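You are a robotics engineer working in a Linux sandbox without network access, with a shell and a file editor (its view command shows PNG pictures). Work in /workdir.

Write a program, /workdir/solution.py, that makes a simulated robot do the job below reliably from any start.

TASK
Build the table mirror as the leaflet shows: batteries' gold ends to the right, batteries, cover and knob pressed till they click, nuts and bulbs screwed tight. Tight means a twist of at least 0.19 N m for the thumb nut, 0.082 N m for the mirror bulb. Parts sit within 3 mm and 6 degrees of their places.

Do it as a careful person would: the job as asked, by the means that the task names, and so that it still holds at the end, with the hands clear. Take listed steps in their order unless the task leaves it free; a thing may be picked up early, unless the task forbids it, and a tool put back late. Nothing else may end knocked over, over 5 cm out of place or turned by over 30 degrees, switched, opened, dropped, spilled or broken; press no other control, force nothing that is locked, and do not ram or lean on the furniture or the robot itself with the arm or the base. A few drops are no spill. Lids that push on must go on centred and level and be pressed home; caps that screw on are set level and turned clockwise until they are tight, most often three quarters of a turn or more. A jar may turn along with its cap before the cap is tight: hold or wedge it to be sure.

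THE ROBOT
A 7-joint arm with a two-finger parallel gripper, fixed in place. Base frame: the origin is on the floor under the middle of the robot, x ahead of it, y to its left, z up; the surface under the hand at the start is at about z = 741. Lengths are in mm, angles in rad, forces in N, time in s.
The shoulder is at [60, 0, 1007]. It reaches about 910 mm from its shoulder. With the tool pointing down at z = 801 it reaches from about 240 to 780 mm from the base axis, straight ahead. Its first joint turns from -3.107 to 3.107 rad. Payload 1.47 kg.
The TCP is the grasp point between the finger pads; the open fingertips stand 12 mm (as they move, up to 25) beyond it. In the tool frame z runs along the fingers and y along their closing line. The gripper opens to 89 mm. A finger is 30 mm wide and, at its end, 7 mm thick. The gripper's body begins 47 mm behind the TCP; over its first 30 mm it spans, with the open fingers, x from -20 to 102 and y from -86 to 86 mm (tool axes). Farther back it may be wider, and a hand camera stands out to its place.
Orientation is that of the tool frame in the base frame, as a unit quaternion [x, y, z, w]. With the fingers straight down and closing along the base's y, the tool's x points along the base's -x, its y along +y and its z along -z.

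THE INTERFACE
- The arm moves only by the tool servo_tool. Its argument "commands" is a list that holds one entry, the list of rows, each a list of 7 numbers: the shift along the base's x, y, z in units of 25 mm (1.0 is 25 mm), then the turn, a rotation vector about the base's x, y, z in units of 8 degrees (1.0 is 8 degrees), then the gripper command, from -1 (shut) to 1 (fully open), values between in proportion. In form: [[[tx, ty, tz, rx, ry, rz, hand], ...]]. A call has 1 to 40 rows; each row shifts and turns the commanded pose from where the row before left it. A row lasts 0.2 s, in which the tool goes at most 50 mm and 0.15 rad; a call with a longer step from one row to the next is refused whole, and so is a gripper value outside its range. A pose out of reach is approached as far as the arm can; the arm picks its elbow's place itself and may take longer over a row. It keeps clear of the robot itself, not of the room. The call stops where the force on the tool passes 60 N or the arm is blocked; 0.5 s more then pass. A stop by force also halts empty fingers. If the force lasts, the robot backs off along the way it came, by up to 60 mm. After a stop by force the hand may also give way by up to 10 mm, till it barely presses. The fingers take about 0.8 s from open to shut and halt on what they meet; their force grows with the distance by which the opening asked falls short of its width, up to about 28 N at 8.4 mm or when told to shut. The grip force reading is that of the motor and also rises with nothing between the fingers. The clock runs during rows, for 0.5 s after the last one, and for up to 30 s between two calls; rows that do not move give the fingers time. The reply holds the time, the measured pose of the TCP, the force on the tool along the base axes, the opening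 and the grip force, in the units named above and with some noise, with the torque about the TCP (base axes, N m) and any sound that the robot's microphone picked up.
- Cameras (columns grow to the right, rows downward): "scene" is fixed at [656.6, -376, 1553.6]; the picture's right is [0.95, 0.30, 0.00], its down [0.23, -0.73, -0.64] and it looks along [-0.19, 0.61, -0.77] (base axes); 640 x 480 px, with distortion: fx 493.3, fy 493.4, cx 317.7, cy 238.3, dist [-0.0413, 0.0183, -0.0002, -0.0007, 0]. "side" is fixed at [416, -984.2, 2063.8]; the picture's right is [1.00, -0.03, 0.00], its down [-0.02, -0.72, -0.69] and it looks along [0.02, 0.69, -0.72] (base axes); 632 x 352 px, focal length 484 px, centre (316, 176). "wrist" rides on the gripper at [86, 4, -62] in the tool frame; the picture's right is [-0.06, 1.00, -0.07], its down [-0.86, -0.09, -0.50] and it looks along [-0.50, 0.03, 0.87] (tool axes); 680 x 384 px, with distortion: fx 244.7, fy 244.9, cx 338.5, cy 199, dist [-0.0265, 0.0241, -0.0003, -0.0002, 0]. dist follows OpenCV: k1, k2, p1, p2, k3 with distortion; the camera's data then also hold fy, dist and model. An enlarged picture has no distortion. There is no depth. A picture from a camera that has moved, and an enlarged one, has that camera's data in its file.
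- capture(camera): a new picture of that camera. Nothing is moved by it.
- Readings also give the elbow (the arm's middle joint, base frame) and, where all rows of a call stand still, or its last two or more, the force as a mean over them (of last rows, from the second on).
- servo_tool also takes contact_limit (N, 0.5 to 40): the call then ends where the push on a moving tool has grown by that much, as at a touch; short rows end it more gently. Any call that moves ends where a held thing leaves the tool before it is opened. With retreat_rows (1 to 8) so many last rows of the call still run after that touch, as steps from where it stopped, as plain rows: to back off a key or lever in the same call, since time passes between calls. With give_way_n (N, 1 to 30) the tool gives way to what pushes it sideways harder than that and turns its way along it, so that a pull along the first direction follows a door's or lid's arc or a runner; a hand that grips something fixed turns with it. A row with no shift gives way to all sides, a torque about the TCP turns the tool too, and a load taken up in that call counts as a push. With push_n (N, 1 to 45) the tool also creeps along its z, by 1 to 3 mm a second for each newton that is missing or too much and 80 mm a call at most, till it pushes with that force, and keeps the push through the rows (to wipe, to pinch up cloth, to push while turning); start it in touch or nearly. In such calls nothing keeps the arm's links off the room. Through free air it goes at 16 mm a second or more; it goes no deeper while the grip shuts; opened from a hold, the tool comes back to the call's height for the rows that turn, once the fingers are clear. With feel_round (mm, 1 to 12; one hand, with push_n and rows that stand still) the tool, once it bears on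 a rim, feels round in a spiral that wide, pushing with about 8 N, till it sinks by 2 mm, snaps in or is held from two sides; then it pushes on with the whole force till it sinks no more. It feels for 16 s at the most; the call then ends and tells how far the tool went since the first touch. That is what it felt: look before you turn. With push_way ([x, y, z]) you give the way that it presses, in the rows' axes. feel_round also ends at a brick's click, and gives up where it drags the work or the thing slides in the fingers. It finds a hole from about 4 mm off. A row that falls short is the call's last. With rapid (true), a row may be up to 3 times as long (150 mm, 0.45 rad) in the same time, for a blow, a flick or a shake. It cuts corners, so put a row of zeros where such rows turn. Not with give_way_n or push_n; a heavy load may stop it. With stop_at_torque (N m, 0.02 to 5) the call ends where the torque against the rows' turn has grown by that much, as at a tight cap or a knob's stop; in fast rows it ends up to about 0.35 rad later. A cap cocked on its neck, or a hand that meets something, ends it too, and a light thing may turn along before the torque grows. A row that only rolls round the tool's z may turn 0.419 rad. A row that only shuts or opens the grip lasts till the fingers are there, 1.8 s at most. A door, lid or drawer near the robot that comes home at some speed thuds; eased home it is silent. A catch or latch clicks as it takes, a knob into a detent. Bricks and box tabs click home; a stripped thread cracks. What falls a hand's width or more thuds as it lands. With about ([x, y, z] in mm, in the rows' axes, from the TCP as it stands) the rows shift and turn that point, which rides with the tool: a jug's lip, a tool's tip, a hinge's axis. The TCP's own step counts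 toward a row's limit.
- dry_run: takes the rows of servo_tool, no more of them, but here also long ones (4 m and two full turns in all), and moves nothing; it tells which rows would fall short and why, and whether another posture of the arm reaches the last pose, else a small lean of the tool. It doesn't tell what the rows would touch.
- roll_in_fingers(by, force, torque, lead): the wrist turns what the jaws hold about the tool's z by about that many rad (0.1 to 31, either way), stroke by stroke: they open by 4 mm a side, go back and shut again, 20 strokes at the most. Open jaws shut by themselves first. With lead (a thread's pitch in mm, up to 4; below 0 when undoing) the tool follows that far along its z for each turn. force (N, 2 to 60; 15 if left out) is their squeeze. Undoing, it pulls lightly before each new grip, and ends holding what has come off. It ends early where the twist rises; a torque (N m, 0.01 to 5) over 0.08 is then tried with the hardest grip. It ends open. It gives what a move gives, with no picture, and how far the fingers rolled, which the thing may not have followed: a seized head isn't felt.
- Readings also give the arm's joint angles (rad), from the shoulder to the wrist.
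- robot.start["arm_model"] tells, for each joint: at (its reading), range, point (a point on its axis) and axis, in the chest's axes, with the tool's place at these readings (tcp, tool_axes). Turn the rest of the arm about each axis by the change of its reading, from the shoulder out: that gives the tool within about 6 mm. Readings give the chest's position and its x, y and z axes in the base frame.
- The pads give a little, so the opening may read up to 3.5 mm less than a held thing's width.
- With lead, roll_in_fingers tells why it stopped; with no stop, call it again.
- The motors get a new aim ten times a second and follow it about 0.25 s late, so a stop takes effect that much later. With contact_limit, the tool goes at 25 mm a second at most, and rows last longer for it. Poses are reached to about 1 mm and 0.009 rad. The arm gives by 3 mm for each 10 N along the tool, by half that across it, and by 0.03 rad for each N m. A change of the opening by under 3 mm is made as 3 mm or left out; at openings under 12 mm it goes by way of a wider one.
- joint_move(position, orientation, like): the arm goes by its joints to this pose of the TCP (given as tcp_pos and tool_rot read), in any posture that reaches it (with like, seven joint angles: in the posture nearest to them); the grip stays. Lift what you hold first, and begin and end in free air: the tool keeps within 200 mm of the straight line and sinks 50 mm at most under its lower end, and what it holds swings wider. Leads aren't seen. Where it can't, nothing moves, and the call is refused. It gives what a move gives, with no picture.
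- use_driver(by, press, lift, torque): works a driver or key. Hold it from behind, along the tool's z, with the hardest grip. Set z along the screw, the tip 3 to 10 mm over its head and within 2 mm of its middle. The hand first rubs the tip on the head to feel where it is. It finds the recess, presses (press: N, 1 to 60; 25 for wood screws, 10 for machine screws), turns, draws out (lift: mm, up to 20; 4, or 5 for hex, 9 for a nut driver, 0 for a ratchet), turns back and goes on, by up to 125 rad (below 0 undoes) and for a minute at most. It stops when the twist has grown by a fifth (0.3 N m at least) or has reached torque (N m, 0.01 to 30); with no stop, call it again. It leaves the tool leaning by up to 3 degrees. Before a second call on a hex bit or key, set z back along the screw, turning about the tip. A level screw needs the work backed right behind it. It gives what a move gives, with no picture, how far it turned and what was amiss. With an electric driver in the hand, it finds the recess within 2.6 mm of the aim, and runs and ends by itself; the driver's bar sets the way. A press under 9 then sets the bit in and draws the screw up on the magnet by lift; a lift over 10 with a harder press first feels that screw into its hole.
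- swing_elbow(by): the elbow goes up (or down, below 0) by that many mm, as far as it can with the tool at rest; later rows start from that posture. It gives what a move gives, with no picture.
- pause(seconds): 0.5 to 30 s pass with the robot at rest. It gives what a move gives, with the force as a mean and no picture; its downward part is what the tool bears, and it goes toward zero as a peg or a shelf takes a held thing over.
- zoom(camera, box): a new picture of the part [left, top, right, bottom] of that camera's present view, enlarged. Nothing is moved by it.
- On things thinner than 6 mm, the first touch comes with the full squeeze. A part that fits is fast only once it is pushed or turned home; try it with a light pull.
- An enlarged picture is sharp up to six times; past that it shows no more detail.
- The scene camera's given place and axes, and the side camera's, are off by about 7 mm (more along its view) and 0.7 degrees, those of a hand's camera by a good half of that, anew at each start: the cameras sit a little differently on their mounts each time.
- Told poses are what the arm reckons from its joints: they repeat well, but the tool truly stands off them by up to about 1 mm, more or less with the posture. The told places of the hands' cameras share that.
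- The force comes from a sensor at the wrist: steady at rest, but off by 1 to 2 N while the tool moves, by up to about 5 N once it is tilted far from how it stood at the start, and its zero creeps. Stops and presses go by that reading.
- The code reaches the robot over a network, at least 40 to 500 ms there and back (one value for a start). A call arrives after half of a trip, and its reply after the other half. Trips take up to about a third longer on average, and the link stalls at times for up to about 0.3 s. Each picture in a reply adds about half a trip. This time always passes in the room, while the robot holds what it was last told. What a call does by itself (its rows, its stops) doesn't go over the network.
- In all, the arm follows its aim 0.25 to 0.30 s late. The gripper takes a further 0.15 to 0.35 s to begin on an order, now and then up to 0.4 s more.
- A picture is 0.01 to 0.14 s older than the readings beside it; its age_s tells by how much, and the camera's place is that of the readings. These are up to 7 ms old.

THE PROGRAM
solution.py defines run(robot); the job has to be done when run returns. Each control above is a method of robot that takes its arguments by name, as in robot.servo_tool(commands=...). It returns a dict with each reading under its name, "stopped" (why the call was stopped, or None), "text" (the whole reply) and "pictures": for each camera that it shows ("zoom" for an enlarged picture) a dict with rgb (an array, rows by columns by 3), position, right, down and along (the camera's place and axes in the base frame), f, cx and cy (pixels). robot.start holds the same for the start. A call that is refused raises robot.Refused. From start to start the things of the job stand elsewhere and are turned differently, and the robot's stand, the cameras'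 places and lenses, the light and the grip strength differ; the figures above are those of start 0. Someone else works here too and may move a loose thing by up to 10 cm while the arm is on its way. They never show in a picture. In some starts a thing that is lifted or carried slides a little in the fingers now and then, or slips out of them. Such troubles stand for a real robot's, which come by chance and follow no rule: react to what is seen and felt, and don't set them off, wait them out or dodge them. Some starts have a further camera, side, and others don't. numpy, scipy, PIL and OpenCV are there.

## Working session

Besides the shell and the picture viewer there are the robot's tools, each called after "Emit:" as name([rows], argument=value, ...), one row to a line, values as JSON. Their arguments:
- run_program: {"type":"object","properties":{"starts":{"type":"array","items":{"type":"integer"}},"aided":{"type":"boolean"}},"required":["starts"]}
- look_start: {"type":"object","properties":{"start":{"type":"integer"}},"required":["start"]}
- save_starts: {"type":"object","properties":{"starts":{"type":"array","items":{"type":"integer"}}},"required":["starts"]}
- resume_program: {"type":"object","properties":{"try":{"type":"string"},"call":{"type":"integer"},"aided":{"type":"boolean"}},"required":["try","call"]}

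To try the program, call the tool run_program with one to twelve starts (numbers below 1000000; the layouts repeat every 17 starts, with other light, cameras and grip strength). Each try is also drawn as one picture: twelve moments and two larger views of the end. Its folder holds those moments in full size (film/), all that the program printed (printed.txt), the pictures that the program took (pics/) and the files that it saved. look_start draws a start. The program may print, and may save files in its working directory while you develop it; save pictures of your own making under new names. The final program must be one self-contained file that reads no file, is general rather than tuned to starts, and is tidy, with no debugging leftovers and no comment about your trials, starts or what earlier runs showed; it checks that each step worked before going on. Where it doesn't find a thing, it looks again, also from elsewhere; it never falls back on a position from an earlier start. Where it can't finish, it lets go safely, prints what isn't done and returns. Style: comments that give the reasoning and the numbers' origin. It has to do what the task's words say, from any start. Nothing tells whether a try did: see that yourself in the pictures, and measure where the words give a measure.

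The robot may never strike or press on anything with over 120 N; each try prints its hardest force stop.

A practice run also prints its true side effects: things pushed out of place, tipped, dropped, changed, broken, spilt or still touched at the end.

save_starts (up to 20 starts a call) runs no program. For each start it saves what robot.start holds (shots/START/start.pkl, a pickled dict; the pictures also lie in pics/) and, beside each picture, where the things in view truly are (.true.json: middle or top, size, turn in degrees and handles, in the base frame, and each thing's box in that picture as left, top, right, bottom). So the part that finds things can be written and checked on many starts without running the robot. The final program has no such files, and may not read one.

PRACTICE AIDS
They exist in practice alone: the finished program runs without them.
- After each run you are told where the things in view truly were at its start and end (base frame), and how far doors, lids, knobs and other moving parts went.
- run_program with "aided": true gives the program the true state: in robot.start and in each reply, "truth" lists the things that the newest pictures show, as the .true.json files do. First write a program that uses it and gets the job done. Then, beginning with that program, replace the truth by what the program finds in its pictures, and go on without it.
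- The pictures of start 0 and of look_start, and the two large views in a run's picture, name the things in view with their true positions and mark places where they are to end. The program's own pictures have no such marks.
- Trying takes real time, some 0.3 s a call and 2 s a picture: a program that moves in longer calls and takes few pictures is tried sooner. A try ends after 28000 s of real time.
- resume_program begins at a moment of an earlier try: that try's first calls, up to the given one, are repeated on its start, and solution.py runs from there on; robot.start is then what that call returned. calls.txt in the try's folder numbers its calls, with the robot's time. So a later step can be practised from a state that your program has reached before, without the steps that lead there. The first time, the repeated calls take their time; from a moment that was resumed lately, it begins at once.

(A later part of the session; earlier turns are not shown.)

Emit:
run_program(starts=[314,315,316,317,318,319,320,321,322,323,324], aided=false)

```text
start 314: the program ran to its end; ended at 2115 s after 1244 calls; force stops 0; side effects: none; picture: runs/025_start314/film.png
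truly, at the start (base frame, mm): table mirror base middle [405.0, 416.0, 843.0], turned -24.0 degrees; grooved pillar middle [125.0, 609.0, 818.0], turned -56.0 degrees; grooved pillar middle [184.0, 560.0, 818.0], turned -29.0 degrees; mirror pane middle [193.0, 637.0, 814.0], turned 149.0 degrees; light bar middle [123.0, 521.0, 776.0], turned 144.0 degrees; brush cup middle [641.0, 83.0, 781.0], turned 42.0 degrees; battery middle [583.0, 241.0, 761.0], turned 59.0 degrees; battery middle [640.0, 257.0, 761.0], turned -169.0 degrees; battery cover middle [610.0, 155.0, 761.0], turned -152.0 degrees; thumb nut middle [626.0, 311.0, 761.0], turned 23.0 degrees; thumb nut middle [666.0, 201.0, 761.0], turned 96.0 degrees; mirror bulb middle [642.0, 387.0, 762.0], turned 150.0 degrees; mirror bulb middle [735.0, 352.0, 762.0], turned 108.0 degrees; mirror bulb middle [777.0, 138.0, 769.0], turned -124.0 degrees; dimmer knob middle [727.0, 126.0, 762.0], turned -93.0 degrees; bulb and battery tray middle [645.0, 193.0, 759.0], turned -60.0 degrees
truly, at the end (base frame, mm): table mirror base middle [406.0, 418.0, 843.0], turned -24.0 degrees; grooved pillar middle [511.0, 419.0, 843.0], turned 156.0 degrees; grooved pillar middle [335.0, 496.0, 843.0], turned -23.0 degrees; mirror pane middle [422.0, 458.0, 845.0], turned -23.0 degrees; light bar middle [423.0, 457.0, 920.0], turned 156.0 degrees; brush cup middle [318.0, 424.0, 806.0], turned -161.0 degrees; battery middle [401.0, 407.0, 768.0], turned -23.0 degrees; battery middle [390.0, 382.0, 768.0], turned -23.0 degrees; battery cover middle [395.0, 394.0, 787.0], turned -23.0 degrees; thumb nut middle [333.0, 496.0, 929.0], turned 3.0 degrees; thumb nut middle [512.0, 418.0, 929.0], turned 87.0 degrees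; mirror bulb middle [376.0, 477.0, 953.0], turned 20.0 degrees; mirror bulb middle [423.0, 457.0, 953.0], turned -16.0 degrees; mirror bulb middle [469.0, 436.0, 953.0], turned -121.0 degrees; dimmer knob middle [470.0, 358.0, 788.0], turned 110.0 degrees; table mirror leaflet middle [708.0, 520.0, 882.0], turned -37.0 degrees
The table mirror is built. Twists borne, in N m: nut 0.27, nut 0.31, bulb 0.46, bulb 0.44, bulb 0.33.

start 315: the program ran to its end; ended at 1910 s after 890 calls; force stops 0; side effects: none; picture: runs/025_start315/film.png
truly, at the start (base frame, mm): table mirror base middle [483.0, -35.0, 843.0], turned -101.0 degrees; grooved pillar middle [426.0, 320.0, 816.0], turned -84.0 degrees; grooved pillar middle [409.0, 202.0, 816.0], turned -85.0 degrees; mirror pane middle [491.0, 279.0, 813.0], turned 99.0 degrees; light bar middle [350.0, 252.0, 772.0], turned 99.0 degrees; brush cup middle [362.0, -432.0, 778.0], turned 28.0 degrees; battery middle [420.0, -267.0, 756.0], turned 12.0 degrees; battery middle [374.0, -264.0, 760.0], turned 87.0 degrees; battery cover middle [395.0, -352.0, 756.0], turned 130.0 degrees; thumb nut middle [459.0, -235.0, 756.0], turned 46.0 degrees; thumb nut middle [460.0, -436.0, 756.0], turned -176.0 degrees; mirror bulb middle [528.0, -272.0, 784.0], turned -72.0 degrees; mirror bulb middle [525.0, -349.0, 784.0], turned 100.0 degrees; mirror bulb middle [521.0, -427.0, 784.0], turned -125.0 degrees; dimmer knob middle [453.0, -317.0, 758.0], turned 165.0 degrees; table mirror leaflet middle [764.0, -197.0, 877.0], turned -101.0 degrees
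truly, at the end (base frame, mm): table mirror base middle [485.0, -34.0, 843.0], turned -100.0 degrees; grooved pillar middle [513.0, -142.0, 843.0], turned 80.0 degrees; grooved pillar middle [548.0, 59.0, 843.0], turned -100.0 degrees; mirror pane middle [531.0, -41.0, 845.0], turned 80.0 degrees; light bar middle [531.0, -41.0, 926.0], turned 80.0 degrees; brush cup middle [470.0, 58.0, 805.0], turned 173.0 degrees; battery middle [473.0, -32.0, 764.0], turned -100.0 degrees; battery middle [444.0, -27.0, 764.0], turned -101.0 degrees; battery cover middle [459.0, -29.0, 784.0], turned -100.0 degrees; thumb nut middle [548.0, 60.0, 934.0], turned -50.0 degrees; thumb nut middle [512.0, -144.0, 934.0], turned 126.0 degrees; mirror bulb middle [540.0, 12.0, 960.0], turned -101.0 degrees; mirror bulb middle [531.0, -41.0, 960.0], turned 70.0 degrees; mirror bulb middle [521.0, -94.0, 960.0], turned -154.0 degrees; dimmer knob middle [439.0, -115.0, 785.0], turned -93.0 degrees; table mirror leaflet middle [764.0, -197.0, 877.0], turned -101.0 degrees
The table mirror is built. Twists borne, in N m: nut 0.34, nut 0.30, bulb 0.27, bulb 0.32, bulb 0.19.

start 316: the program ran to its end; ended at 1759 s after 970 calls; force stops 0; side effects: none; picture: runs/025_start316/film.png
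truly, at the start (base frame, mm): table mirror base middle [500.0, -73.0, 824.0], turned -103.0 degrees; grooved pillar middle [425.0, 293.0, 799.0], turned -83.0 degrees; grooved pillar middle [407.0, 209.0, 799.0], turned -91.0 degrees; mirror pane middle [486.0, 261.0, 796.0], turned 93.0 degrees; light bar middle [355.0, 250.0, 757.0], turned 84.0 degrees; brush cup middle [375.0, -474.0, 762.0], turned -104.0 degrees; battery middle [390.0, -296.0, 742.0], turned -7.0 degrees; battery middle [337.0, -300.0, 746.0], turned 95.0 degrees; battery cover middle [361.0, -381.0, 742.0], turned 167.0 degrees; thumb nut middle [419.0, -267.0, 742.0], turned -160.0 degrees; thumb nut middle [442.0, -356.0, 742.0], turned 80.0 degrees; mirror bulb middle [483.0, -287.0, 768.0], turned -131.0 degrees; mirror bulb middle [526.0, -360.0, 776.0], turned -97.0 degrees; mirror bulb middle [535.0, -460.0, 776.0], turned -112.0 degrees; dimmer knob middle [433.0, -449.0, 744.0], turned -84.0 degrees; bulb and battery tray middle [417.0, -367.0, 740.0], turned -85.0 degrees
truly, at the end (base frame, mm): table mirror base middle [501.0, -73.0, 824.0], turned -103.0 degrees; grooved pillar middle [522.0, -176.0, 824.0], turned 77.0 degrees; grooved pillar middle [564.0, 11.0, 824.0], turned -104.0 degrees; mirror pane middle [542.0, -82.0, 826.0], turned 77.0 degrees; light bar middle [543.0, -83.0, 902.0], turned 77.0 degrees; brush cup middle [491.0, 14.0, 788.0], turned 17.0 degrees; battery middle [490.0, -70.0, 750.0], turned -103.0 degrees; battery middle [463.0, -64.0, 749.0], turned -101.0 degrees; battery cover middle [476.0, -67.0, 768.0], turned -103.0 degrees; thumb nut middle [564.0, 13.0, 910.0], turned -8.0 degrees; thumb nut middle [522.0, -177.0, 910.0], turned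 -146.0 degrees; mirror bulb middle [554.0, -33.0, 934.0], turned 76.0 degrees; mirror bulb middle [543.0, -83.0, 934.0], turned 106.0 degrees; mirror bulb middle [532.0, -132.0, 934.0], turned 92.0 degrees; dimmer knob middle [455.0, -147.0, 769.0], turned 42.0 degrees; bulb and battery tray middle [417.0, -367.0, 740.0], turned -85.0 degrees
The table mirror is built. Twists borne, in N m: nut 0.30, nut 0.31, bulb 0.31, bulb 0.39, bulb 0.22.

start 317: the program ran to its end; ended at 1775 s after 933 calls; force stops 0; side effects: none; picture: runs/025_start317/film.png
truly, at the start (base frame, mm): table mirror base middle [494.0, 230.0, 847.0], turned -52.0 degrees; grooved pillar middle [234.0, 475.0, 820.0], turned -54.0 degrees; grooved pillar middle [276.0, 377.0, 820.0], turned -71.0 degrees; mirror pane middle [305.0, 467.0, 817.0], turned 121.0 degrees; light bar middle [199.0, 396.0, 778.0], turned 109.0 degrees; brush cup middle [641.0, -175.0, 783.0], turned 25.0 degrees; battery middle [563.0, -26.0, 762.0], turned -133.0 degrees; battery middle [673.0, -83.0, 762.0], turned 131.0 degrees; battery cover middle [585.0, -110.0, 762.0], turned 43.0 degrees; thumb nut middle [726.0, -129.0, 762.0], turned 23.0 degrees; thumb nut middle [651.0, -14.0, 762.0], turned -143.0 degrees; mirror bulb middle [670.0, 137.0, 763.0], turned 53.0 degrees; mirror bulb middle [693.0, -9.0, 789.0], turned 65.0 degrees; mirror bulb middle [767.0, -103.0, 786.0], turned -43.0 degrees; dimmer knob middle [575.0, 39.0, 763.0], turned -71.0 degrees; mirror frame tray middle [234.0, 424.0, 763.0], turned -59.0 degrees
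truly, at the end (base frame, mm): table mirror base middle [493.0, 226.0, 847.0], turned -54.0 degrees; grooved pillar middle [587.0, 172.0, 847.0], turned 127.0 degrees; grooved pillar middle [471.0, 332.0, 847.0], turned -52.0 degrees; mirror pane middle [529.0, 252.0, 849.0], turned 126.0 degrees; light bar middle [529.0, 252.0, 927.0], turned 125.0 degrees; brush cup middle [419.0, 278.0, 809.0], turned 161.0 degrees; battery middle [483.0, 219.0, 769.0], turned -55.0 degrees; battery middle [460.0, 202.0, 769.0], turned -55.0 degrees; battery cover middle [472.0, 210.0, 788.0], turned 126.0 degrees; thumb nut middle [588.0, 170.0, 936.0], turned -169.0 degrees; thumb nut middle [470.0, 334.0, 936.0], turned 81.0 degrees; mirror bulb middle [559.0, 210.0, 961.0], turned -50.0 degrees; mirror bulb middle [498.0, 295.0, 961.0], turned -171.0 degrees; mirror bulb middle [529.0, 252.0, 961.0], turned 88.0 degrees; dimmer knob middle [518.0, 138.0, 790.0], turned -157.0 degrees; table mirror leaflet middle [844.0, 248.0, 882.0], turned -60.0 degrees
The table mirror is built. Twists borne, in N m: nut 0.29, nut 0.27, bulb 0.45, bulb 0.54, bulb 0.23.

start 318: the program ran to its end; ended at 1651 s after 938 calls; force stops 0; side effects: none; picture: runs/025_start318/film.png
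truly, at the start (base frame, mm): table mirror base middle [470.0, 221.0, 834.0], turned -82.0 degrees; grooved pillar middle [261.0, 502.0, 809.0], turned -72.0 degrees; grooved pillar middle [320.0, 402.0, 809.0], turned -55.0 degrees; mirror pane middle [326.0, 496.0, 806.0], turned 124.0 degrees; light bar middle [207.0, 417.0, 768.0], turned 124.0 degrees; brush cup middle [634.0, -131.0, 773.0], turned 43.0 degrees; battery middle [567.0, 3.0, 757.0], turned 118.0 degrees; battery middle [528.0, -17.0, 757.0], turned 118.0 degrees; battery cover middle [581.0, -82.0, 753.0], turned -72.0 degrees; thumb nut middle [677.0, -66.0, 753.0], turned -155.0 degrees; thumb nut middle [633.0, -47.0, 753.0], turned 71.0 degrees; mirror bulb middle [581.0, 114.0, 754.0], turned 167.0 degrees; mirror bulb middle [703.0, 43.0, 787.0], turned 152.0 degrees; mirror bulb middle [725.0, -78.0, 779.0], turned -33.0 degrees; dimmer knob middle [619.0, 25.0, 754.0], turned -178.0 degrees; bulb and battery tray middle [626.0, -48.0, 751.0], turned -62.0 degrees
truly, at the end (base frame, mm): table mirror base middle [470.0, 221.0, 834.0], turned -82.0 degrees; grooved pillar middle [525.0, 132.0, 834.0], turned 98.0 degrees; grooved pillar middle [499.0, 321.0, 834.0], turned -82.0 degrees; mirror pane middle [512.0, 227.0, 836.0], turned 98.0 degrees; light bar middle [512.0, 226.0, 912.0], turned 98.0 degrees; brush cup middle [430.0, 299.0, 798.0], turned -170.0 degrees; battery middle [458.0, 220.0, 760.0], turned -82.0 degrees; battery middle [431.0, 216.0, 760.0], turned -82.0 degrees; battery cover middle [445.0, 218.0, 778.0], turned -82.0 degrees; thumb nut middle [525.0, 131.0, 920.0], turned 66.0 degrees; thumb nut middle [499.0, 323.0, 920.0], turned -60.0 degrees;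 mirror bulb middle [519.0, 176.0, 944.0], turned -109.0 degrees; mirror bulb middle [505.0, 276.0, 944.0], turned -137.0 degrees; mirror bulb middle [512.0, 226.0, 944.0], turned 39.0 degrees; dimmer knob middle [452.0, 135.0, 780.0], turned -76.0 degrees; bulb and battery tray middle [626.0, -48.0, 751.0], turned -62.0 degrees
The table mirror is built. Twists borne, in N m: nut 0.34, nut 0.31, bulb 0.49, bulb 0.16, bulb 0.43.

start 319: the program ran to its end; ended at 1599 s after 905 calls; force stops 0; side effects: none; picture: runs/025_start319/film.png
truly, at the start (base frame, mm): table mirror base middle [449.0, -69.0, 833.0], turned -80.0 degrees; grooved pillar middle [415.0, 301.0, 805.0], turned -102.0 degrees; grooved pillar middle [398.0, 161.0, 805.0], turned -110.0 degrees; mirror pane middle [469.0, 242.0, 802.0], turned 87.0 degrees; light bar middle [310.0, 260.0, 761.0], turned -92.0 degrees; brush cup middle [417.0, -486.0, 766.0], turned -169.0 degrees; battery middle [401.0, -311.0, 744.0], turned 13.0 degrees; battery middle [357.0, -331.0, 744.0], turned 97.0 degrees; battery cover middle [403.0, -404.0, 745.0], turned -128.0 degrees; thumb nut middle [474.0, -317.0, 745.0], turned 63.0 degrees; thumb nut middle [485.0, -484.0, 745.0], turned -79.0 degrees; mirror bulb middle [530.0, -297.0, 773.0], turned -134.0 degrees; mirror bulb middle [541.0, -375.0, 773.0], turned -160.0 degrees; mirror bulb middle [640.0, -490.0, 745.0], turned 1.0 degrees; dimmer knob middle [496.0, -354.0, 746.0], turned -98.0 degrees; bulb and battery tray middle [463.0, -385.0, 742.0], turned -83.0 degrees
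truly, at the end (base frame, mm): table mirror base middle [449.0, -69.0, 833.0], turned -81.0 degrees; grooved pillar middle [511.0, -163.0, 833.0], turned 99.0 degrees; grooved pillar middle [478.0, 40.0, 833.0], turned -81.0 degrees; mirror pane middle [494.0, -61.0, 835.0], turned 99.0 degrees; light bar middle [495.0, -62.0, 916.0], turned -81.0 degrees; brush cup middle [403.0, 13.0, 793.0], turned 40.0 degrees; battery middle [436.0, -71.0, 753.0], turned -81.0 degrees; battery middle [407.0, -76.0, 752.0], turned -81.0 degrees; battery cover middle [422.0, -74.0, 772.0], turned -81.0 degrees; thumb nut middle [477.0, 42.0, 925.0], turned -33.0 degrees; thumb nut middle [511.0, -166.0, 925.0], turned -114.0 degrees; mirror bulb middle [486.0, -8.0, 952.0], turned 158.0 degrees; mirror bulb middle [495.0, -62.0, 952.0], turned 125.0 degrees; mirror bulb middle [504.0, -116.0, 952.0], turned 53.0 degrees; dimmer knob middle [432.0, -163.0, 774.0], turned -98.0 degrees; bulb and battery tray middle [463.0, -385.0, 742.0], turned -83.0 degrees
The table mirror is built. Twists borne, in N m: nut 0.30, nut 0.29, bulb 0.18, bulb 0.19, bulb 0.50.

start 320: the program ran to its end; ended at 747 s after 462 calls; force stops 0; side effects: none; picture: runs/025_start320/film.png
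truly, at the start (base frame, mm): table mirror base middle [445.0, 454.0, 836.0], turned -19.0 degrees; grooved pillar middle [123.0, 646.0, 810.0], turned -46.0 degrees; grooved pillar middle [189.0, 534.0, 810.0], turned -63.0 degrees; mirror pane middle [231.0, 643.0, 807.0], turned 118.0 degrees; light bar middle [117.0, 578.0, 769.0], turned 122.0 degrees; brush cup middle [657.0, 83.0, 774.0], turned 22.0 degrees; battery middle [549.0, 202.0, 758.0], turned 141.0 degrees; battery middle [521.0, 169.0, 754.0], turned 72.0 degrees; battery cover middle [589.0, 118.0, 754.0], turned 57.0 degrees; thumb nut middle [565.0, 233.0, 754.0], turned -92.0 degrees; thumb nut middle [604.0, 207.0, 754.0], turned 101.0 degrees; mirror bulb middle [613.0, 281.0, 780.0], turned 160.0 degrees; mirror bulb middle [670.0, 235.0, 780.0], turned -177.0 degrees; mirror bulb middle [759.0, 162.0, 777.0], turned -84.0 degrees; dimmer knob middle [688.0, 139.0, 755.0], turned -40.0 degrees; mirror frame tray middle [161.0, 606.0, 755.0], turned -62.0 degrees
truly, at the end (base frame, mm): table mirror base middle [445.0, 454.0, 836.0], turned -19.0 degrees; grooved pillar middle [550.0, 463.0, 836.0], turned 161.0 degrees; grooved pillar middle [369.0, 525.0, 836.0], turned -19.0 degrees; mirror pane middle [231.0, 643.0, 807.0], turned 118.0 degrees; light bar middle [117.0, 578.0, 769.0], turned 122.0 degrees; brush cup middle [657.0, 83.0, 774.0], turned 22.0 degrees; battery middle [442.0, 443.0, 761.0], turned -19.0 degrees; battery middle [433.0, 417.0, 761.0], turned -18.0 degrees; battery cover middle [437.0, 430.0, 780.0], turned 161.0 degrees; thumb nut middle [565.0, 233.0, 754.0], turned -92.0 degrees; thumb nut middle [604.0, 207.0, 754.0], turned 101.0 degrees; mirror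 bulb middle [613.0, 281.0, 780.0], turned 160.0 degrees; mirror bulb middle [670.0, 235.0, 780.0], turned -177.0 degrees; mirror bulb middle [759.0, 162.0, 777.0], turned -84.0 degrees; dimmer knob middle [688.0, 139.0, 755.0], turned -40.0 degrees; mirror frame tray middle [161.0, 606.0, 755.0], turned -62.0 degrees
Stopped, since the pane has been moved. Not done: pane, light bar, left nut, right nut, left bulb, middle bulb, right bulb, cup, knob.

start 321: the program ran to its end; ended at 1750 s after 937 calls; force stops 0; side effects: none; picture: runs/025_start321/film.png
truly, at the start (base frame, mm): table mirror base middle [519.0, -51.0, 826.0], turned -97.0 degrees; grooved pillar middle [358.0, 289.0, 801.0], turned -82.0 degrees; grooved pillar middle [394.0, 211.0, 801.0], turned -84.0 degrees; mirror pane middle [449.0, 256.0, 799.0], turned 100.0 degrees; light bar middle [319.0, 235.0, 762.0], turned -74.0 degrees; brush cup middle [451.0, -495.0, 766.0], turned -90.0 degrees; battery middle [471.0, -313.0, 747.0], turned 91.0 degrees; battery middle [409.0, -326.0, 747.0], turned -138.0 degrees; battery cover middle [452.0, -415.0, 747.0], turned -158.0 degrees; thumb nut middle [511.0, -292.0, 747.0], turned 63.0 degrees; thumb nut middle [517.0, -353.0, 747.0], turned 167.0 degrees; mirror bulb middle [511.0, -323.0, 756.0], turned -49.0 degrees; mirror bulb middle [563.0, -361.0, 772.0], turned 167.0 degrees; mirror bulb middle [574.0, -471.0, 754.0], turned -88.0 degrees; dimmer knob middle [502.0, -478.0, 748.0], turned -13.0 degrees; bulb and battery tray middle [494.0, -378.0, 745.0], turned -76.0 degrees
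truly, at the end (base frame, mm): table mirror base middle [522.0, -51.0, 826.0], turned -96.0 degrees; grooved pillar middle [553.0, -147.0, 826.0], turned 84.0 degrees; grooved pillar middle [573.0, 36.0, 826.0], turned -95.0 degrees; mirror pane middle [563.0, -57.0, 828.0], turned 84.0 degrees; light bar middle [563.0, -56.0, 900.0], turned -96.0 degrees; brush cup middle [503.0, 31.0, 791.0], turned 38.0 degrees; battery middle [511.0, -50.0, 754.0], turned -96.0 degrees; battery middle [485.0, -47.0, 754.0], turned -96.0 degrees; battery cover middle [498.0, -49.0, 772.0], turned -96.0 degrees; thumb nut middle [573.0, 38.0, 908.0], turned 32.0 degrees; thumb nut middle [553.0, -149.0, 908.0], turned 49.0 degrees; mirror bulb middle [563.0, -56.0, 932.0], turned 145.0 degrees; mirror bulb middle [568.0, -7.0, 932.0], turned -102.0 degrees; mirror bulb middle [558.0, -104.0, 932.0], turned 87.0 degrees; dimmer knob middle [485.0, -128.0, 773.0], turned 93.0 degrees
The table mirror is built. Twists borne, in N m: nut 0.26, nut 0.26, bulb 0.34, bulb 0.35, bulb 0.43.

start 322: the program ran to its end; ended at 1976 s after 1019 calls; force stops 0; side effects: none; picture: runs/025_start322/film.png
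truly, at the start (base frame, mm): table mirror base middle [509.0, 398.0, 842.0], turned -126.0 degrees; grooved pillar middle [214.0, 627.0, 816.0], turned -23.0 degrees; grooved pillar middle [277.0, 525.0, 816.0], turned -36.0 degrees; mirror pane middle [281.0, 635.0, 813.0], turned 131.0 degrees; light bar middle [179.0, 542.0, 774.0], turned 129.0 degrees; brush cup middle [774.0, 148.0, 779.0], turned -116.0 degrees; battery middle [610.0, 227.0, 762.0], turned 146.0 degrees; battery middle [585.0, 189.0, 758.0], turned 70.0 degrees; battery cover middle [682.0, 137.0, 758.0], turned 44.0 degrees; thumb nut middle [602.0, 286.0, 758.0], turned 114.0 degrees; thumb nut middle [722.0, 181.0, 758.0], turned 41.0 degrees; mirror bulb middle [668.0, 313.0, 785.0], turned -174.0 degrees; mirror bulb middle [730.0, 271.0, 785.0], turned 120.0 degrees; mirror bulb middle [756.0, 198.0, 767.0], turned -126.0 degrees; dimmer knob middle [701.0, 221.0, 760.0], turned -99.0 degrees
truly, at the end (base frame, mm): table mirror base middle [484.0, 379.0, 842.0], turned -126.0 degrees; grooved pillar middle [463.0, 275.0, 841.0], turned 54.0 degrees; grooved pillar middle [576.0, 433.0, 841.0], turned -126.0 degrees; mirror pane middle [520.0, 354.0, 843.0], turned 54.0 degrees; light bar middle [520.0, 353.0, 920.0], turned 54.0 degrees; brush cup middle [508.0, 465.0, 804.0], turned -161.0 degrees; battery middle [474.0, 386.0, 765.0], turned -125.0 degrees; battery middle [451.0, 402.0, 765.0], turned -125.0 degrees; battery cover middle [463.0, 394.0, 784.0], turned 54.0 degrees; thumb nut middle [577.0, 434.0, 929.0], turned 77.0 degrees; thumb nut middle [461.0, 273.0, 929.0], turned 69.0 degrees; mirror bulb middle [550.0, 395.0, 954.0], turned 155.0 degrees; mirror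 bulb middle [520.0, 353.0, 954.0], turned 123.0 degrees; mirror bulb middle [489.0, 311.0, 954.0], turned 98.0 degrees; dimmer knob middle [410.0, 328.0, 786.0], turned -50.0 degrees
The table mirror is built. Twists borne, in N m: nut 0.28, nut 0.26, bulb 0.26, bulb 0.26, bulb 0.37.

start 323: the program ran to its end; ended at 2048 s after 931 calls; force stops 0; side effects: none; picture: runs/025_start323/film.png
truly, at the start (base frame, mm): table mirror base middle [430.0, 304.0, 832.0], turned -53.0 degrees; grooved pillar middle [130.0, 511.0, 807.0], turned -56.0 degrees; grooved pillar middle [181.0, 430.0, 807.0], turned -35.0 degrees; mirror pane middle [206.0, 534.0, 804.0], turned 133.0 degrees; light bar middle [110.0, 436.0, 767.0], turned 125.0 degrees; brush cup middle [643.0, -76.0, 772.0], turned 48.0 degrees; battery middle [539.0, 30.0, 756.0], turned 138.0 degrees; battery middle [506.0, -12.0, 752.0], turned 51.0 degrees; battery cover middle [576.0, -31.0, 752.0], turned -140.0 degrees; thumb nut middle [558.0, 80.0, 752.0], turned 104.0 degrees; thumb nut middle [600.0, 47.0, 752.0], turned -142.0 degrees; mirror bulb middle [605.0, 103.0, 778.0], turned 74.0 degrees; mirror bulb middle [672.0, 112.0, 754.0], turned -132.0 degrees; mirror bulb middle [710.0, 8.0, 778.0], turned 150.0 degrees; dimmer knob middle [697.0, -45.0, 754.0], turned 176.0 degrees; bulb and battery tray middle [610.0, 3.0, 750.0], turned -42.0 degrees
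truly, at the end (base frame, mm): table mirror base middle [431.0, 307.0, 832.0], turned -53.0 degrees; grooved pillar middle [520.0, 257.0, 832.0], turned 126.0 degrees; grooved pillar middle [409.0, 406.0, 832.0], turned -52.0 degrees; mirror pane middle [464.0, 331.0, 834.0], turned 127.0 degrees; light bar middle [465.0, 332.0, 907.0], turned 127.0 degrees; brush cup middle [360.0, 355.0, 796.0], turned 158.0 degrees; battery middle [422.0, 300.0, 760.0], turned -55.0 degrees; battery middle [401.0, 284.0, 759.0], turned -53.0 degrees; battery cover middle [411.0, 292.0, 777.0], turned -53.0 degrees; thumb nut middle [407.0, 407.0, 915.0], turned -151.0 degrees; thumb nut middle [521.0, 256.0, 915.0], turned -148.0 degrees; mirror bulb middle [435.0, 371.0, 938.0], turned -141.0 degrees; mirror bulb middle [494.0, 292.0, 938.0], turned -16.0 degrees; mirror bulb middle [465.0, 332.0, 938.0], turned -57.0 degrees; dimmer knob middle [456.0, 225.0, 779.0], turned -57.0 degrees
The table mirror is built. Twists borne, in N m: nut 0.31, nut 0.31, bulb 0.44, bulb 0.48, bulb 0.39.

start 324: the program ran to its end; ended at 1769 s after 983 calls; force stops 0; side effects: none; picture: runs/025_start324/film.png
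truly, at the start (base frame, mm): table mirror base middle [447.0, 401.0, 845.0], turned -40.0 degrees; grooved pillar middle [89.0, 646.0, 817.0], turned -54.0 degrees; grooved pillar middle [236.0, 575.0, 817.0], turned -57.0 degrees; mirror pane middle [206.0, 666.0, 814.0], turned 143.0 degrees; light bar middle [104.0, 549.0, 771.0], turned 133.0 degrees; brush cup middle [741.0, 73.0, 777.0], turned -11.0 degrees; battery middle [619.0, 307.0, 755.0], turned -126.0 degrees; battery middle [578.0, 162.0, 755.0], turned -96.0 degrees; battery cover middle [645.0, 146.0, 755.0], turned -87.0 degrees; thumb nut middle [751.0, 207.0, 755.0], turned -66.0 degrees; thumb nut middle [690.0, 220.0, 755.0], turned -180.0 degrees; mirror bulb middle [659.0, 303.0, 784.0], turned 90.0 degrees; mirror bulb middle [730.0, 262.0, 784.0], turned -144.0 degrees; mirror bulb middle [811.0, 163.0, 762.0], turned -59.0 degrees; dimmer knob middle [617.0, 234.0, 756.0], turned -47.0 degrees; mirror frame tray middle [153.0, 596.0, 756.0], turned -37.0 degrees
truly, at the end (base frame, mm): table mirror base middle [448.0, 402.0, 845.0], turned -40.0 degrees; grooved pillar middle [559.0, 370.0, 845.0], turned 140.0 degrees; grooved pillar middle [398.0, 506.0, 845.0], turned -40.0 degrees; mirror pane middle [478.0, 438.0, 847.0], turned -40.0 degrees; light bar middle [478.0, 439.0, 931.0], turned 140.0 degrees; brush cup middle [356.0, 435.0, 805.0], turned 165.0 degrees; battery middle [439.0, 392.0, 762.0], turned -40.0 degrees; battery middle [420.0, 369.0, 762.0], turned -41.0 degrees; battery cover middle [429.0, 380.0, 783.0], turned -40.0 degrees; thumb nut middle [561.0, 368.0, 940.0], turned -83.0 degrees; thumb nut middle [396.0, 508.0, 940.0], turned -140.0 degrees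; mirror bulb middle [436.0, 475.0, 967.0], turned 1.0 degrees; mirror bulb middle [478.0, 439.0, 967.0], turned 170.0 degrees; mirror bulb middle [521.0, 402.0, 967.0], turned 33.0 degrees; dimmer knob middle [497.0, 318.0, 785.0], turned 143.0 degrees; bulb and battery tray middle [689.0, 192.0, 753.0], turned -30.0 degrees
The table mirror is built. Twists borne, in N m: nut 0.33, nut 0.30, bulb 0.47, bulb 0.21, bulb 0.51.
```

```bash
cd /workdir && tail -22 runs/025_start320/calls.txt; ls runs/025_start320/pics | tail -16; cat tools/mont.py
```

```text
441 720.4 s joint_move
442 721.9 s servo_tool
443 722.3 s zoom
444 724.2 s servo_tool
445 726.2 s servo_tool
446 726.6 s zoom
447 727.2 s zoom
448 729.5 s joint_move
449 729.9 s zoom
450 730.5 s zoom
451 732.6 s joint_move
452 733.0 s zoom
453 733.7 s zoom
454 735.2 s servo_tool
455 737.1 s joint_move
456 738.4 s servo_tool
457 738.8 s zoom
458 740.7 s servo_tool
459 742.7 s servo_tool
460 743.1 s zoom
461 743.7 s zoom
462 746.6 s servo_tool
491_zoom.json
491_zoom.png
493_zoom.json
493_zoom.png
494_zoom.json
494_zoom.png
496_zoom.json
496_zoom.png
497_zoom.json
497_zoom.png
502_zoom.json
502_zoom.png
505_zoom.json
505_zoom.png
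506_zoom.json
506_zoom.png
import sys, cv2, numpy as np
def mont(files, out, cols=2, scale=1.0):
    ims=[cv2.imread(f) if isinstance(f,str) else f for f in files]
    if scale!=1: ims=[cv2.resize(i,None,fx=scale,fy=scale,interpolation=cv2.INTER_AREA if scale<1 else cv2.INTER_CUBIC) for i in ims]
    h=max(i.shape[0] for i in ims); w=max(i.shape[1] for i in ims)
    rows=(len(ims)+cols-1)//cols
    o=np.zeros((rows*h,cols*w,3),np.uint8)
    for k,i in enumerate(ims):
        r,c=divmod(k,cols); o[r*h:r*h+i.shape[0],c*w:c*w+i.shape[1]]=i
    cv2.imwrite(out,o)
if __name__=='__main__':
    mont(sys.argv[4:],sys.argv[1],int(sys.argv[2]),float(sys.argv[3]))
```

```bash
cd /workdir/runs/025_start320/pics && python3 /workdir/tools/mont.py /workdir/tmp/a.png 2 1 493_zoom.png 496_zoom.png 502_zoom.png 505_zoom.png && cat 502_zoom.json | tr -d ' \n' | cut -c1-500; echo; cd /workdir; for d in runs/019_start* runs/02[24]_start*; do awk '/> take pane/{c=1} c&&/^  fit/{print; exit}' $d/log.txt | sed 's/.*share/share/; s/at .*moved/moved/; s/turn.*//' ; done | paste - - -
```

```text
{"position":[204.0,703.6,971.9],"right":[0.8795,0.476,-0.0009],"down":[0.4106,-0.7576,0.5073],"along":[0.2408,-0.4466,-0.8618],"f":296.9,"cx":360.3,"cy":223.6,"age_s":0.022}

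share 0.81 moved [ 1.83 -1.18 -0.  ] 	share 0.79 moved [-0.13  0.86  0.02] 	share 0.81 moved [ 0.93 -0.36  0.02] 
share 0.65 moved [0.03 0.52 0.  ] 	share 0.77 moved [ 0.63 -0.09  0.01] 	share 0.69 moved [-0.51  0.59 -0.  ] 
share 0.98 moved [-0.07  1.99 -0.01] 	share 0.94 moved [-0.45  0.6   0.02] 	share 0.76 moved [-0.33  0.69  0.03] 
share 0.65 moved [ 0.3   0.14 -0.  ] 	share 0.96 moved [ 0.07  0.72 -0.  ] 	share 0.69 moved [ 0.16 -0.02 -0.  ] 
share 0.75 moved [ 0.62 -0.97  0.01] 	share 0.95 moved [ 0.87 -0.25  0.01] 	share 0.89 moved [-0.27  0.69  0.03] 
share 0.68 moved [ 0.71  1.08 -0.01] 	share 0.98 moved [ 0.55 -0.98  0.01] 	share 0.86 moved [1.36 0.05 0.03] 
share 0.90 moved [ 0.77 -0.15 -0.  ] 	share 0.84 moved [0.14 0.73 0.01] 	share 0.79 moved [-0.   -0.07  0.01] 
share 0.81 moved [-0.26  0.62 -0.02] 	share 0.93 moved [0.29 0.31 0.05] 	share 0.93 moved [-0.33 -0.17  0.01] 
share 0.84 moved [ 2.45 -1.18 -0.04] 	share 0.98 moved [-0.09  1.21  0.03] 	share 0.98 moved [-0.07  0.68  0.06] 
share 0.78 moved [-0.13  1.24  0.04] 	share 0.81 moved [-0.18 -0.    0.01] 	share 0.94 moved [ 1.27 -0.65  0.03] 
share 0.91 moved [-0.29  0.67 -0.01] 	share 0.77 moved [ 0.78 -0.3   0.02] 	share 0.84 moved [-0.56  1.22 -0.02] 
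```

View /workdir/tmp/a.png

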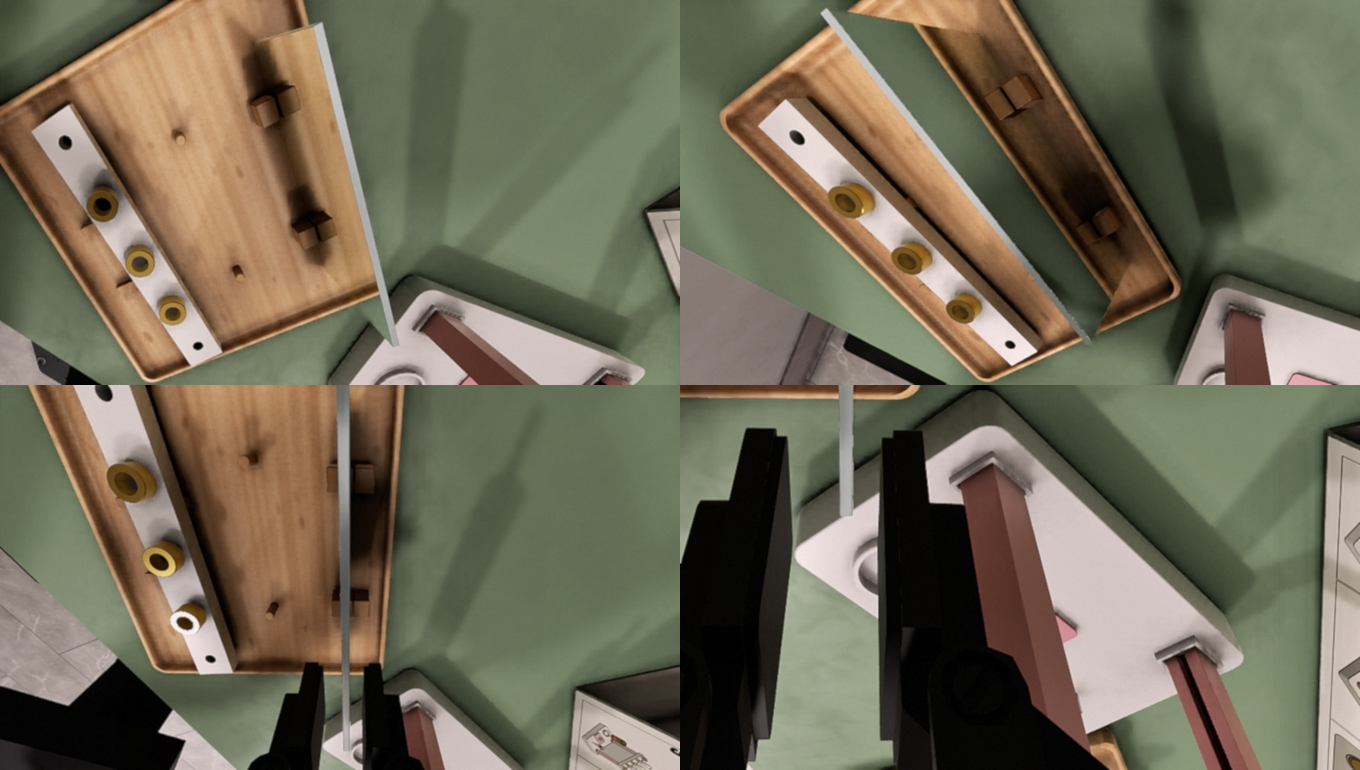

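```bash
cd /workdir && wc -l src/*.py && cat src/i_handling.py
```

```text
    11 src/0_doc.py
   167 src/a_geometry.py
   344 src/b_vision.py
   185 src/c_shapes.py
   187 src/d_arm.py
   135 src/e_finding.py
   133 src/f_bench.py
   123 src/g_grasps.py
   186 src/h_survey.py
   237 src/i_handling.py
   336 src/j_job.py
  2044 total
# ---------------------------------------------------------------------------
# Taking a part and putting it down.
# ---------------------------------------------------------------------------

def come_over(bench, T, height):
    """Go across to over the tool pose T, as high as the reach allows, then down to that height above it."""
    arm = bench.arm
    overs = [raised(T, by) for by in np.linspace(max(arm.aim[2, 3] - T[2, 3], height), height, 6)]
    over = overs[np.argmax(np.r_[bench.chain.ease(overs[:-1]) > 0, True])]
    arm.move(line(arm.aim, over, 10) + line(over, overs[-1], 10), rest=1)
    arm.settle()


def check_held(bench):
    """The thinnest part, the pane, is 4 mm thick. A stop for a slip halts the fingers before they are shut."""
    if bench.arm.width < 1.5 or "left the tool" in (bench.arm.reading["stopped"] or ""):
        raise Setback(f"the {bench.held.kind} has slipped out of the fingers")


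def lift(bench, by):
    """Raise the held part; tell whether it came freely. Parts weigh under 2 N; a caught one would lift the mirror."""
    arm, start = bench.arm, bench.arm.aim
    caught = arm.feel(by * Z, 5, step=4)
    check_held(bench)
    if caught:
        arm.glide(start, step=2)
    return not caught


def take(bench, thing, plan, views):
    """Grip the thing as planned and lift it a little."""
    arm = bench.arm
    thing.T = plan.start
    arm.jaws(plan.opening)
    bench.travel(stand_off(backed(thing.T @ plan.grasp.T, 22), 0))
    # It may have been moved while the arm was on its way.
    view, middle = arm.look(thing.skin(), 8), thing.middle
    share = fit_resting(bench, thing, [view], 2.5, 0.3)
    if share < 0.5 or np.linalg.norm(thing.middle - middle) > 2 + thing.shape.radius / 40:
        raise Setback(f"the {thing.kind} has been moved")
    thing.T = plan.start
    fit_resting(bench, thing, views + [view], 1.5)
    grip = thing.T @ plan.grasp.T
    bench.failed_grips.append(grip)     # till it has proved itself
    come_over(bench, backed(grip, 35), 0)
    if arm.feel((grip - arm.aim)[:3, 3], 4, step=4) and gap(arm.tool, grip) > 2:
        for other in bench.loose(middle)[:3]:
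            bench.forget(other)
        raise Setback(f"the fingers met something beside the {thing.kind}")
    arm.jaws(0)
    bench.held, bench.taken_from = thing, thing.T
    # The pads centre it and turn it square to themselves; only its place between them stays as measured.
    off = inverse(arm.tool) @ grip
    bench.in_hand = shift(off[:3, 3] * [1, 0, 1]) @ turn(turn_between(np.eye(4), off) * Y) @ inverse(plan.grasp.T)
    if not max(plan.grasp.width - 4, 1.5) < arm.width < plan.grasp.width + 3:
        raise Setback(f"the fingers did not get the {thing.kind}")
    if not lift(bench, 25):
        raise Setback(f"the {thing.kind} is caught")
    bench.failed_grips.pop()


def look_in_hand(bench):
    """Measure how the held thing sits. Mostly it has slid down the pads, if at all; it can also shift and swing."""
    thing, arm = bench.held, bench.arm
    check_held(bench)
    thing.T = arm.tool @ bench.in_hand
    view = arm.look(np.r_[thing.skin(), thing.skin() - 10 * Z], 8)
    view.true_colours = thing.kind != "bulb"        # it mirrors the black fingers
    about, best = view.tool @ shift(15 * Z), (0.0, None)
    edge_on = thing.kind == "pane"      # its slant then hardly shows; the pads hold it flat, and as level as it stood
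    slides = [(shift(-down * Z), (0.4, 0.3, 3), 0.015) for down in range(0, 24, 3)]
    swings = [(about @ shift([x, 0, z]) @ turn(angle * Y) @ inverse(about), (3, 0.3, 3), 0.15)
              for angle in (0, 0.2, -0.2, 0.5, -0.5) for x in (0, 5, -5) for z in (0, 6, 14) if not edge_on]
    for trials in (slides[:1], slides[1:], swings):
        for change, slide, tilt in trials:
            guess = thing.moved(change @ view.tool @ bench.in_hand)
            tilts = (0, 0, 0.01) if edge_on else (0.004, tilt, 0.01)
            share = fit(guess, [view], 2.5 + 10 * tilt, slide, tilts, bench.obstacles(), about)
            best = max(best, (share - 0.002 * gap(guess.T, thing.T) - 0.4 * tilt, guess.T), key=lambda pair: pair[0])
        if best[0] > (0.92 if len(trials) == 1 else 0.75):
            break
    if best[0] < GLIMPSED:
        raise Setback(f"the {thing.kind} sits askew in the fingers")
    thing.T, bench.in_hand = best[1], inverse(view.tool) @ best[1]


def let_go(bench, opening):
    """Open the fingers no wider than there is room for, and draw them up past the thing."""
    arm, thing = bench.arm, bench.held
    thing.T, bench.held = arm.tool @ bench.in_hand, None
    arm.jaws(opening)
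    rise_over(bench, thing)


def rise_over(bench, thing):
    arm = bench.arm
    lowest = hand_solids(arm.width).placed(arm.aim).skin(100)[:, 2].min()
    by = max(thing.top[2] + 8 - lowest, 10)
    arm.move([bench.within_reach(T) for T in line(arm.aim, backed(arm.aim, by), 7)])


def set_down(bench, goal, opening):
    """Put the held thing down at the pose goal. That goes by touch, as it may have slid down in the fingers."""
    arm, thing = bench.arm, bench.held
    tool = goal @ inverse(bench.in_hand)
    bench.travel(raised(tool, 40))
    check_held(bench)
    for aside in (0, 1.5, -1.5, 3, -3, 0):      # a pane that stands on its holder, 20 mm high, has missed the slot
        come_over(bench, tool @ shift(aside * Y), 35)
        arm.feel_down(tool[2, 3] - 8, 3, step=2)
        if thing.kind != "pane" or arm.tool[2, 3] < tool[2, 3] + 14:
            break
    let_go(bench, opening)
    thing.T, thing.moves = goal, thing.moves + 1


def free_spots(bench, thing):
    """The roomiest places between the trays and the base, where the table is sure to be, or on the tray with the rack."""
    points = np.concatenate([other.skin() for other in bench.things if other is not thing])
    outline = cv2.convexHull(np.float32(np.concatenate([t.skin()[:, :2] for t in bench.of_kind("base", "tray", "rack")])))
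    ticks = np.arange(-400, 401, 12)
    grid = [bench.base.middle[:2] + step for step in itertools.product(ticks, ticks)]
    floors = [[np.r_[xy, bench.table] for xy in grid if cv2.pointPolygonTest(outline, xy.tolist(), True) > 20]]
    floors += [[rack.at(x, y, TRAY_FLOOR) for x in range(-90, 91, 10) for y in range(-80, 31, 10)]
               for rack in bench.of_kind("rack")]
    rated, spots = [], []
    for floor in map(np.array, floors):
        room = cKDTree(points[points[:, 2] > floor[0, 2] + 2.5, :2]).query(floor[:, :2])[0]
        reach = np.hypot(*(floor - bench.chain.shoulder).T[:2])
        merit = np.minimum(room, 70) - 0.3 * np.maximum(abs(reach - 470) - 110, 0)
        rated += zip(merit - 0.02 * np.linalg.norm(floor - thing.middle, axis=1), floor)
    for _, spot in sorted(rated, key=lambda pair: -pair[0]):
        if len(spots) < 4 and all(np.linalg.norm(spot - other) > 60 for other in spots):
            spots.append(spot)
    return spots


def parking_poses(bench, thing, rest):
    """For each free spot, the poses in which the thing has room there, on the face that it has in rest."""
    obstacles = bench.obstacles(thing)
    round_about_z = rest[2, 2] > 0.5 and len(symmetries(thing.kind)) > 2
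    for spot in free_spots(bench, thing) if thing.kind != "pane" else ():       # the pane stands in its holder only
        goals = [shift(spot) @ turn(np.radians(yaw) * Z) @ rest for yaw in range(0, 1 if round_about_z else 360, 30)]
        if goals := [T for T in goals if obstacles.distance(thing.moved(raised(T, 8)).skin()).min() > 6]:
            yield goals


def plan_lay_out(bench, thing, left_out=()):
    """A plan to move a part to a free spot, the right way up, so that it can be gripped afresh, or None.

    To stand a fallen part up, the hand must lean far along it. In the open that
    costs about 2; where it costs over 3, the part is first laid out in the open.
    """
    right, *wrong = rests(thing.kind, thing.scale)
    choices = list(parking_poses(bench, thing, right))
    if thing.lying and wrong:
        def standing_up(T, limit):
            return plan_move(bench, thing.moved(T), choices, 10, left_out=[thing, *left_out], limit=limit)

        if plan := standing_up(thing.T, 3 + thing.moves):
            return plan
        rest = max(wrong, key=lambda T: T[2, :3] @ thing.T[2, :3])
        top_to_robot = (T for goals in parking_poses(bench, thing, rest)
                        for T in sorted(goals, key=lambda T: T[:3, 2] @ bench.outward(T[:3, 3]))[:7])
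        stages = itertools.islice(([T] for T in top_to_robot if standing_up(T, 2.5)), 2)
        return plan_move(bench, thing, itertools.chain(stages, choices), 10, left_out=left_out)
    return plan_move(bench, thing, choices, 10, left_out=left_out)


def lay_out(bench, thing, views):
    """Move a part to a free spot; tell whether there was a way to."""
    if plan := plan_lay_out(bench, thing):
        take(bench, thing, plan, views)
        set_down(bench, plan.goal, plan.parting)
    return bool(plan)


def draw_out(bench, thing):
    """Set the fingertips on a part that is wedged in and draw it to where it can be gripped; tell whether there was a way to."""
    arm, obstacles, skin = bench.arm, bench.obstacles(thing), thing.skin() + 3 * Z
    tight = min(obstacles.distance(skin).min(), 0) - 1      # it may rub along what it touches now
    sides = heading(thing.T[:3, 2]) + np.radians(range(0, 360, 15))
    for by in (far * level(side) for far in (20, 35, 50) for side in sides):
        there = thing.moved(shift(by) @ thing.T)
        if (all(obstacles.distance(skin + step).min() > tight for step in np.linspace(0 * by, by, 12))
                and plan_move(bench, there, [[raised(there.T, 60)]], 10, left_out=[thing], limit=3)):
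            touch(bench, thing.top, sides, 6)
            arm.bear_down(4, line(arm.aim, shift(by) @ arm.aim, 2))
            thing.T = there.T
            rise_over(bench, thing)
            return True
    return False


def make_room(bench, thing):
    """Lay out a neighbour that keeps the fingers off the thing, or else draw the thing out."""
    neighbours = bench.loose(thing.middle)[1:4]
    for left_out in [[other] for other in neighbours] + [neighbours]:
        if plan_lay_out(bench, thing, left_out) and any(lay_out(bench, other, inspect(bench, other)) for other in left_out):
            return
    if not draw_out(bench, thing):
        raise Setback(f"the fingers cannot get at the {thing.kind}")


def put_back(bench):
    """Put the held part back. A bulb, which may have been perched on an edge, goes to a free spot."""
    thing, width, goal = bench.held, bench.arm.width + 1, bench.taken_from
    if not lift(bench, 15):
        return let_go(bench, width + 6)
    with contextlib.suppress(Setback):      # it has to go down even if it cannot be made out
        look_in_hand(bench)
    for goals in parking_poses(bench, thing, rests("bulb", thing.scale)[0]) if thing.kind == "bulb" else ():
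        goals = goals[0] @ symmetries("bulb")
        stance = best_stance(bench, goals @ inverse(bench.in_hand), width, bench.obstacles(), 10, gaps=(3,))
        if stance is not NO_STANCE:
            goal = goals[stance.which]
            break
    return set_down(bench, goal, width + 6)


def recover(bench):
    """After a setback: put back what is still held, free the hand, and see whether the base has been shifted."""
    arm = bench.arm
    arm.follow([], rest=3)
    if bench.held and arm.width >= 1.5:
        with contextlib.suppress(Setback):
            put_back(bench)
    if thing := bench.held:
        if arm.width >= 1.5:        # it could not be carried back: it goes down where it is
            arm.feel_down(bench.table, 3, step=4)
            arm.jaws(arm.width + 7)
        thing.T, bench.held = arm.tool @ bench.in_hand, None
        bench.forget(thing)
    arm.follow(line(arm.aim, bench.within_reach(raised(arm.aim, 40)), 8))
    if bench.base:
        with contextlib.suppress(Setback):
            track_base(bench, bench.base.middle)
```

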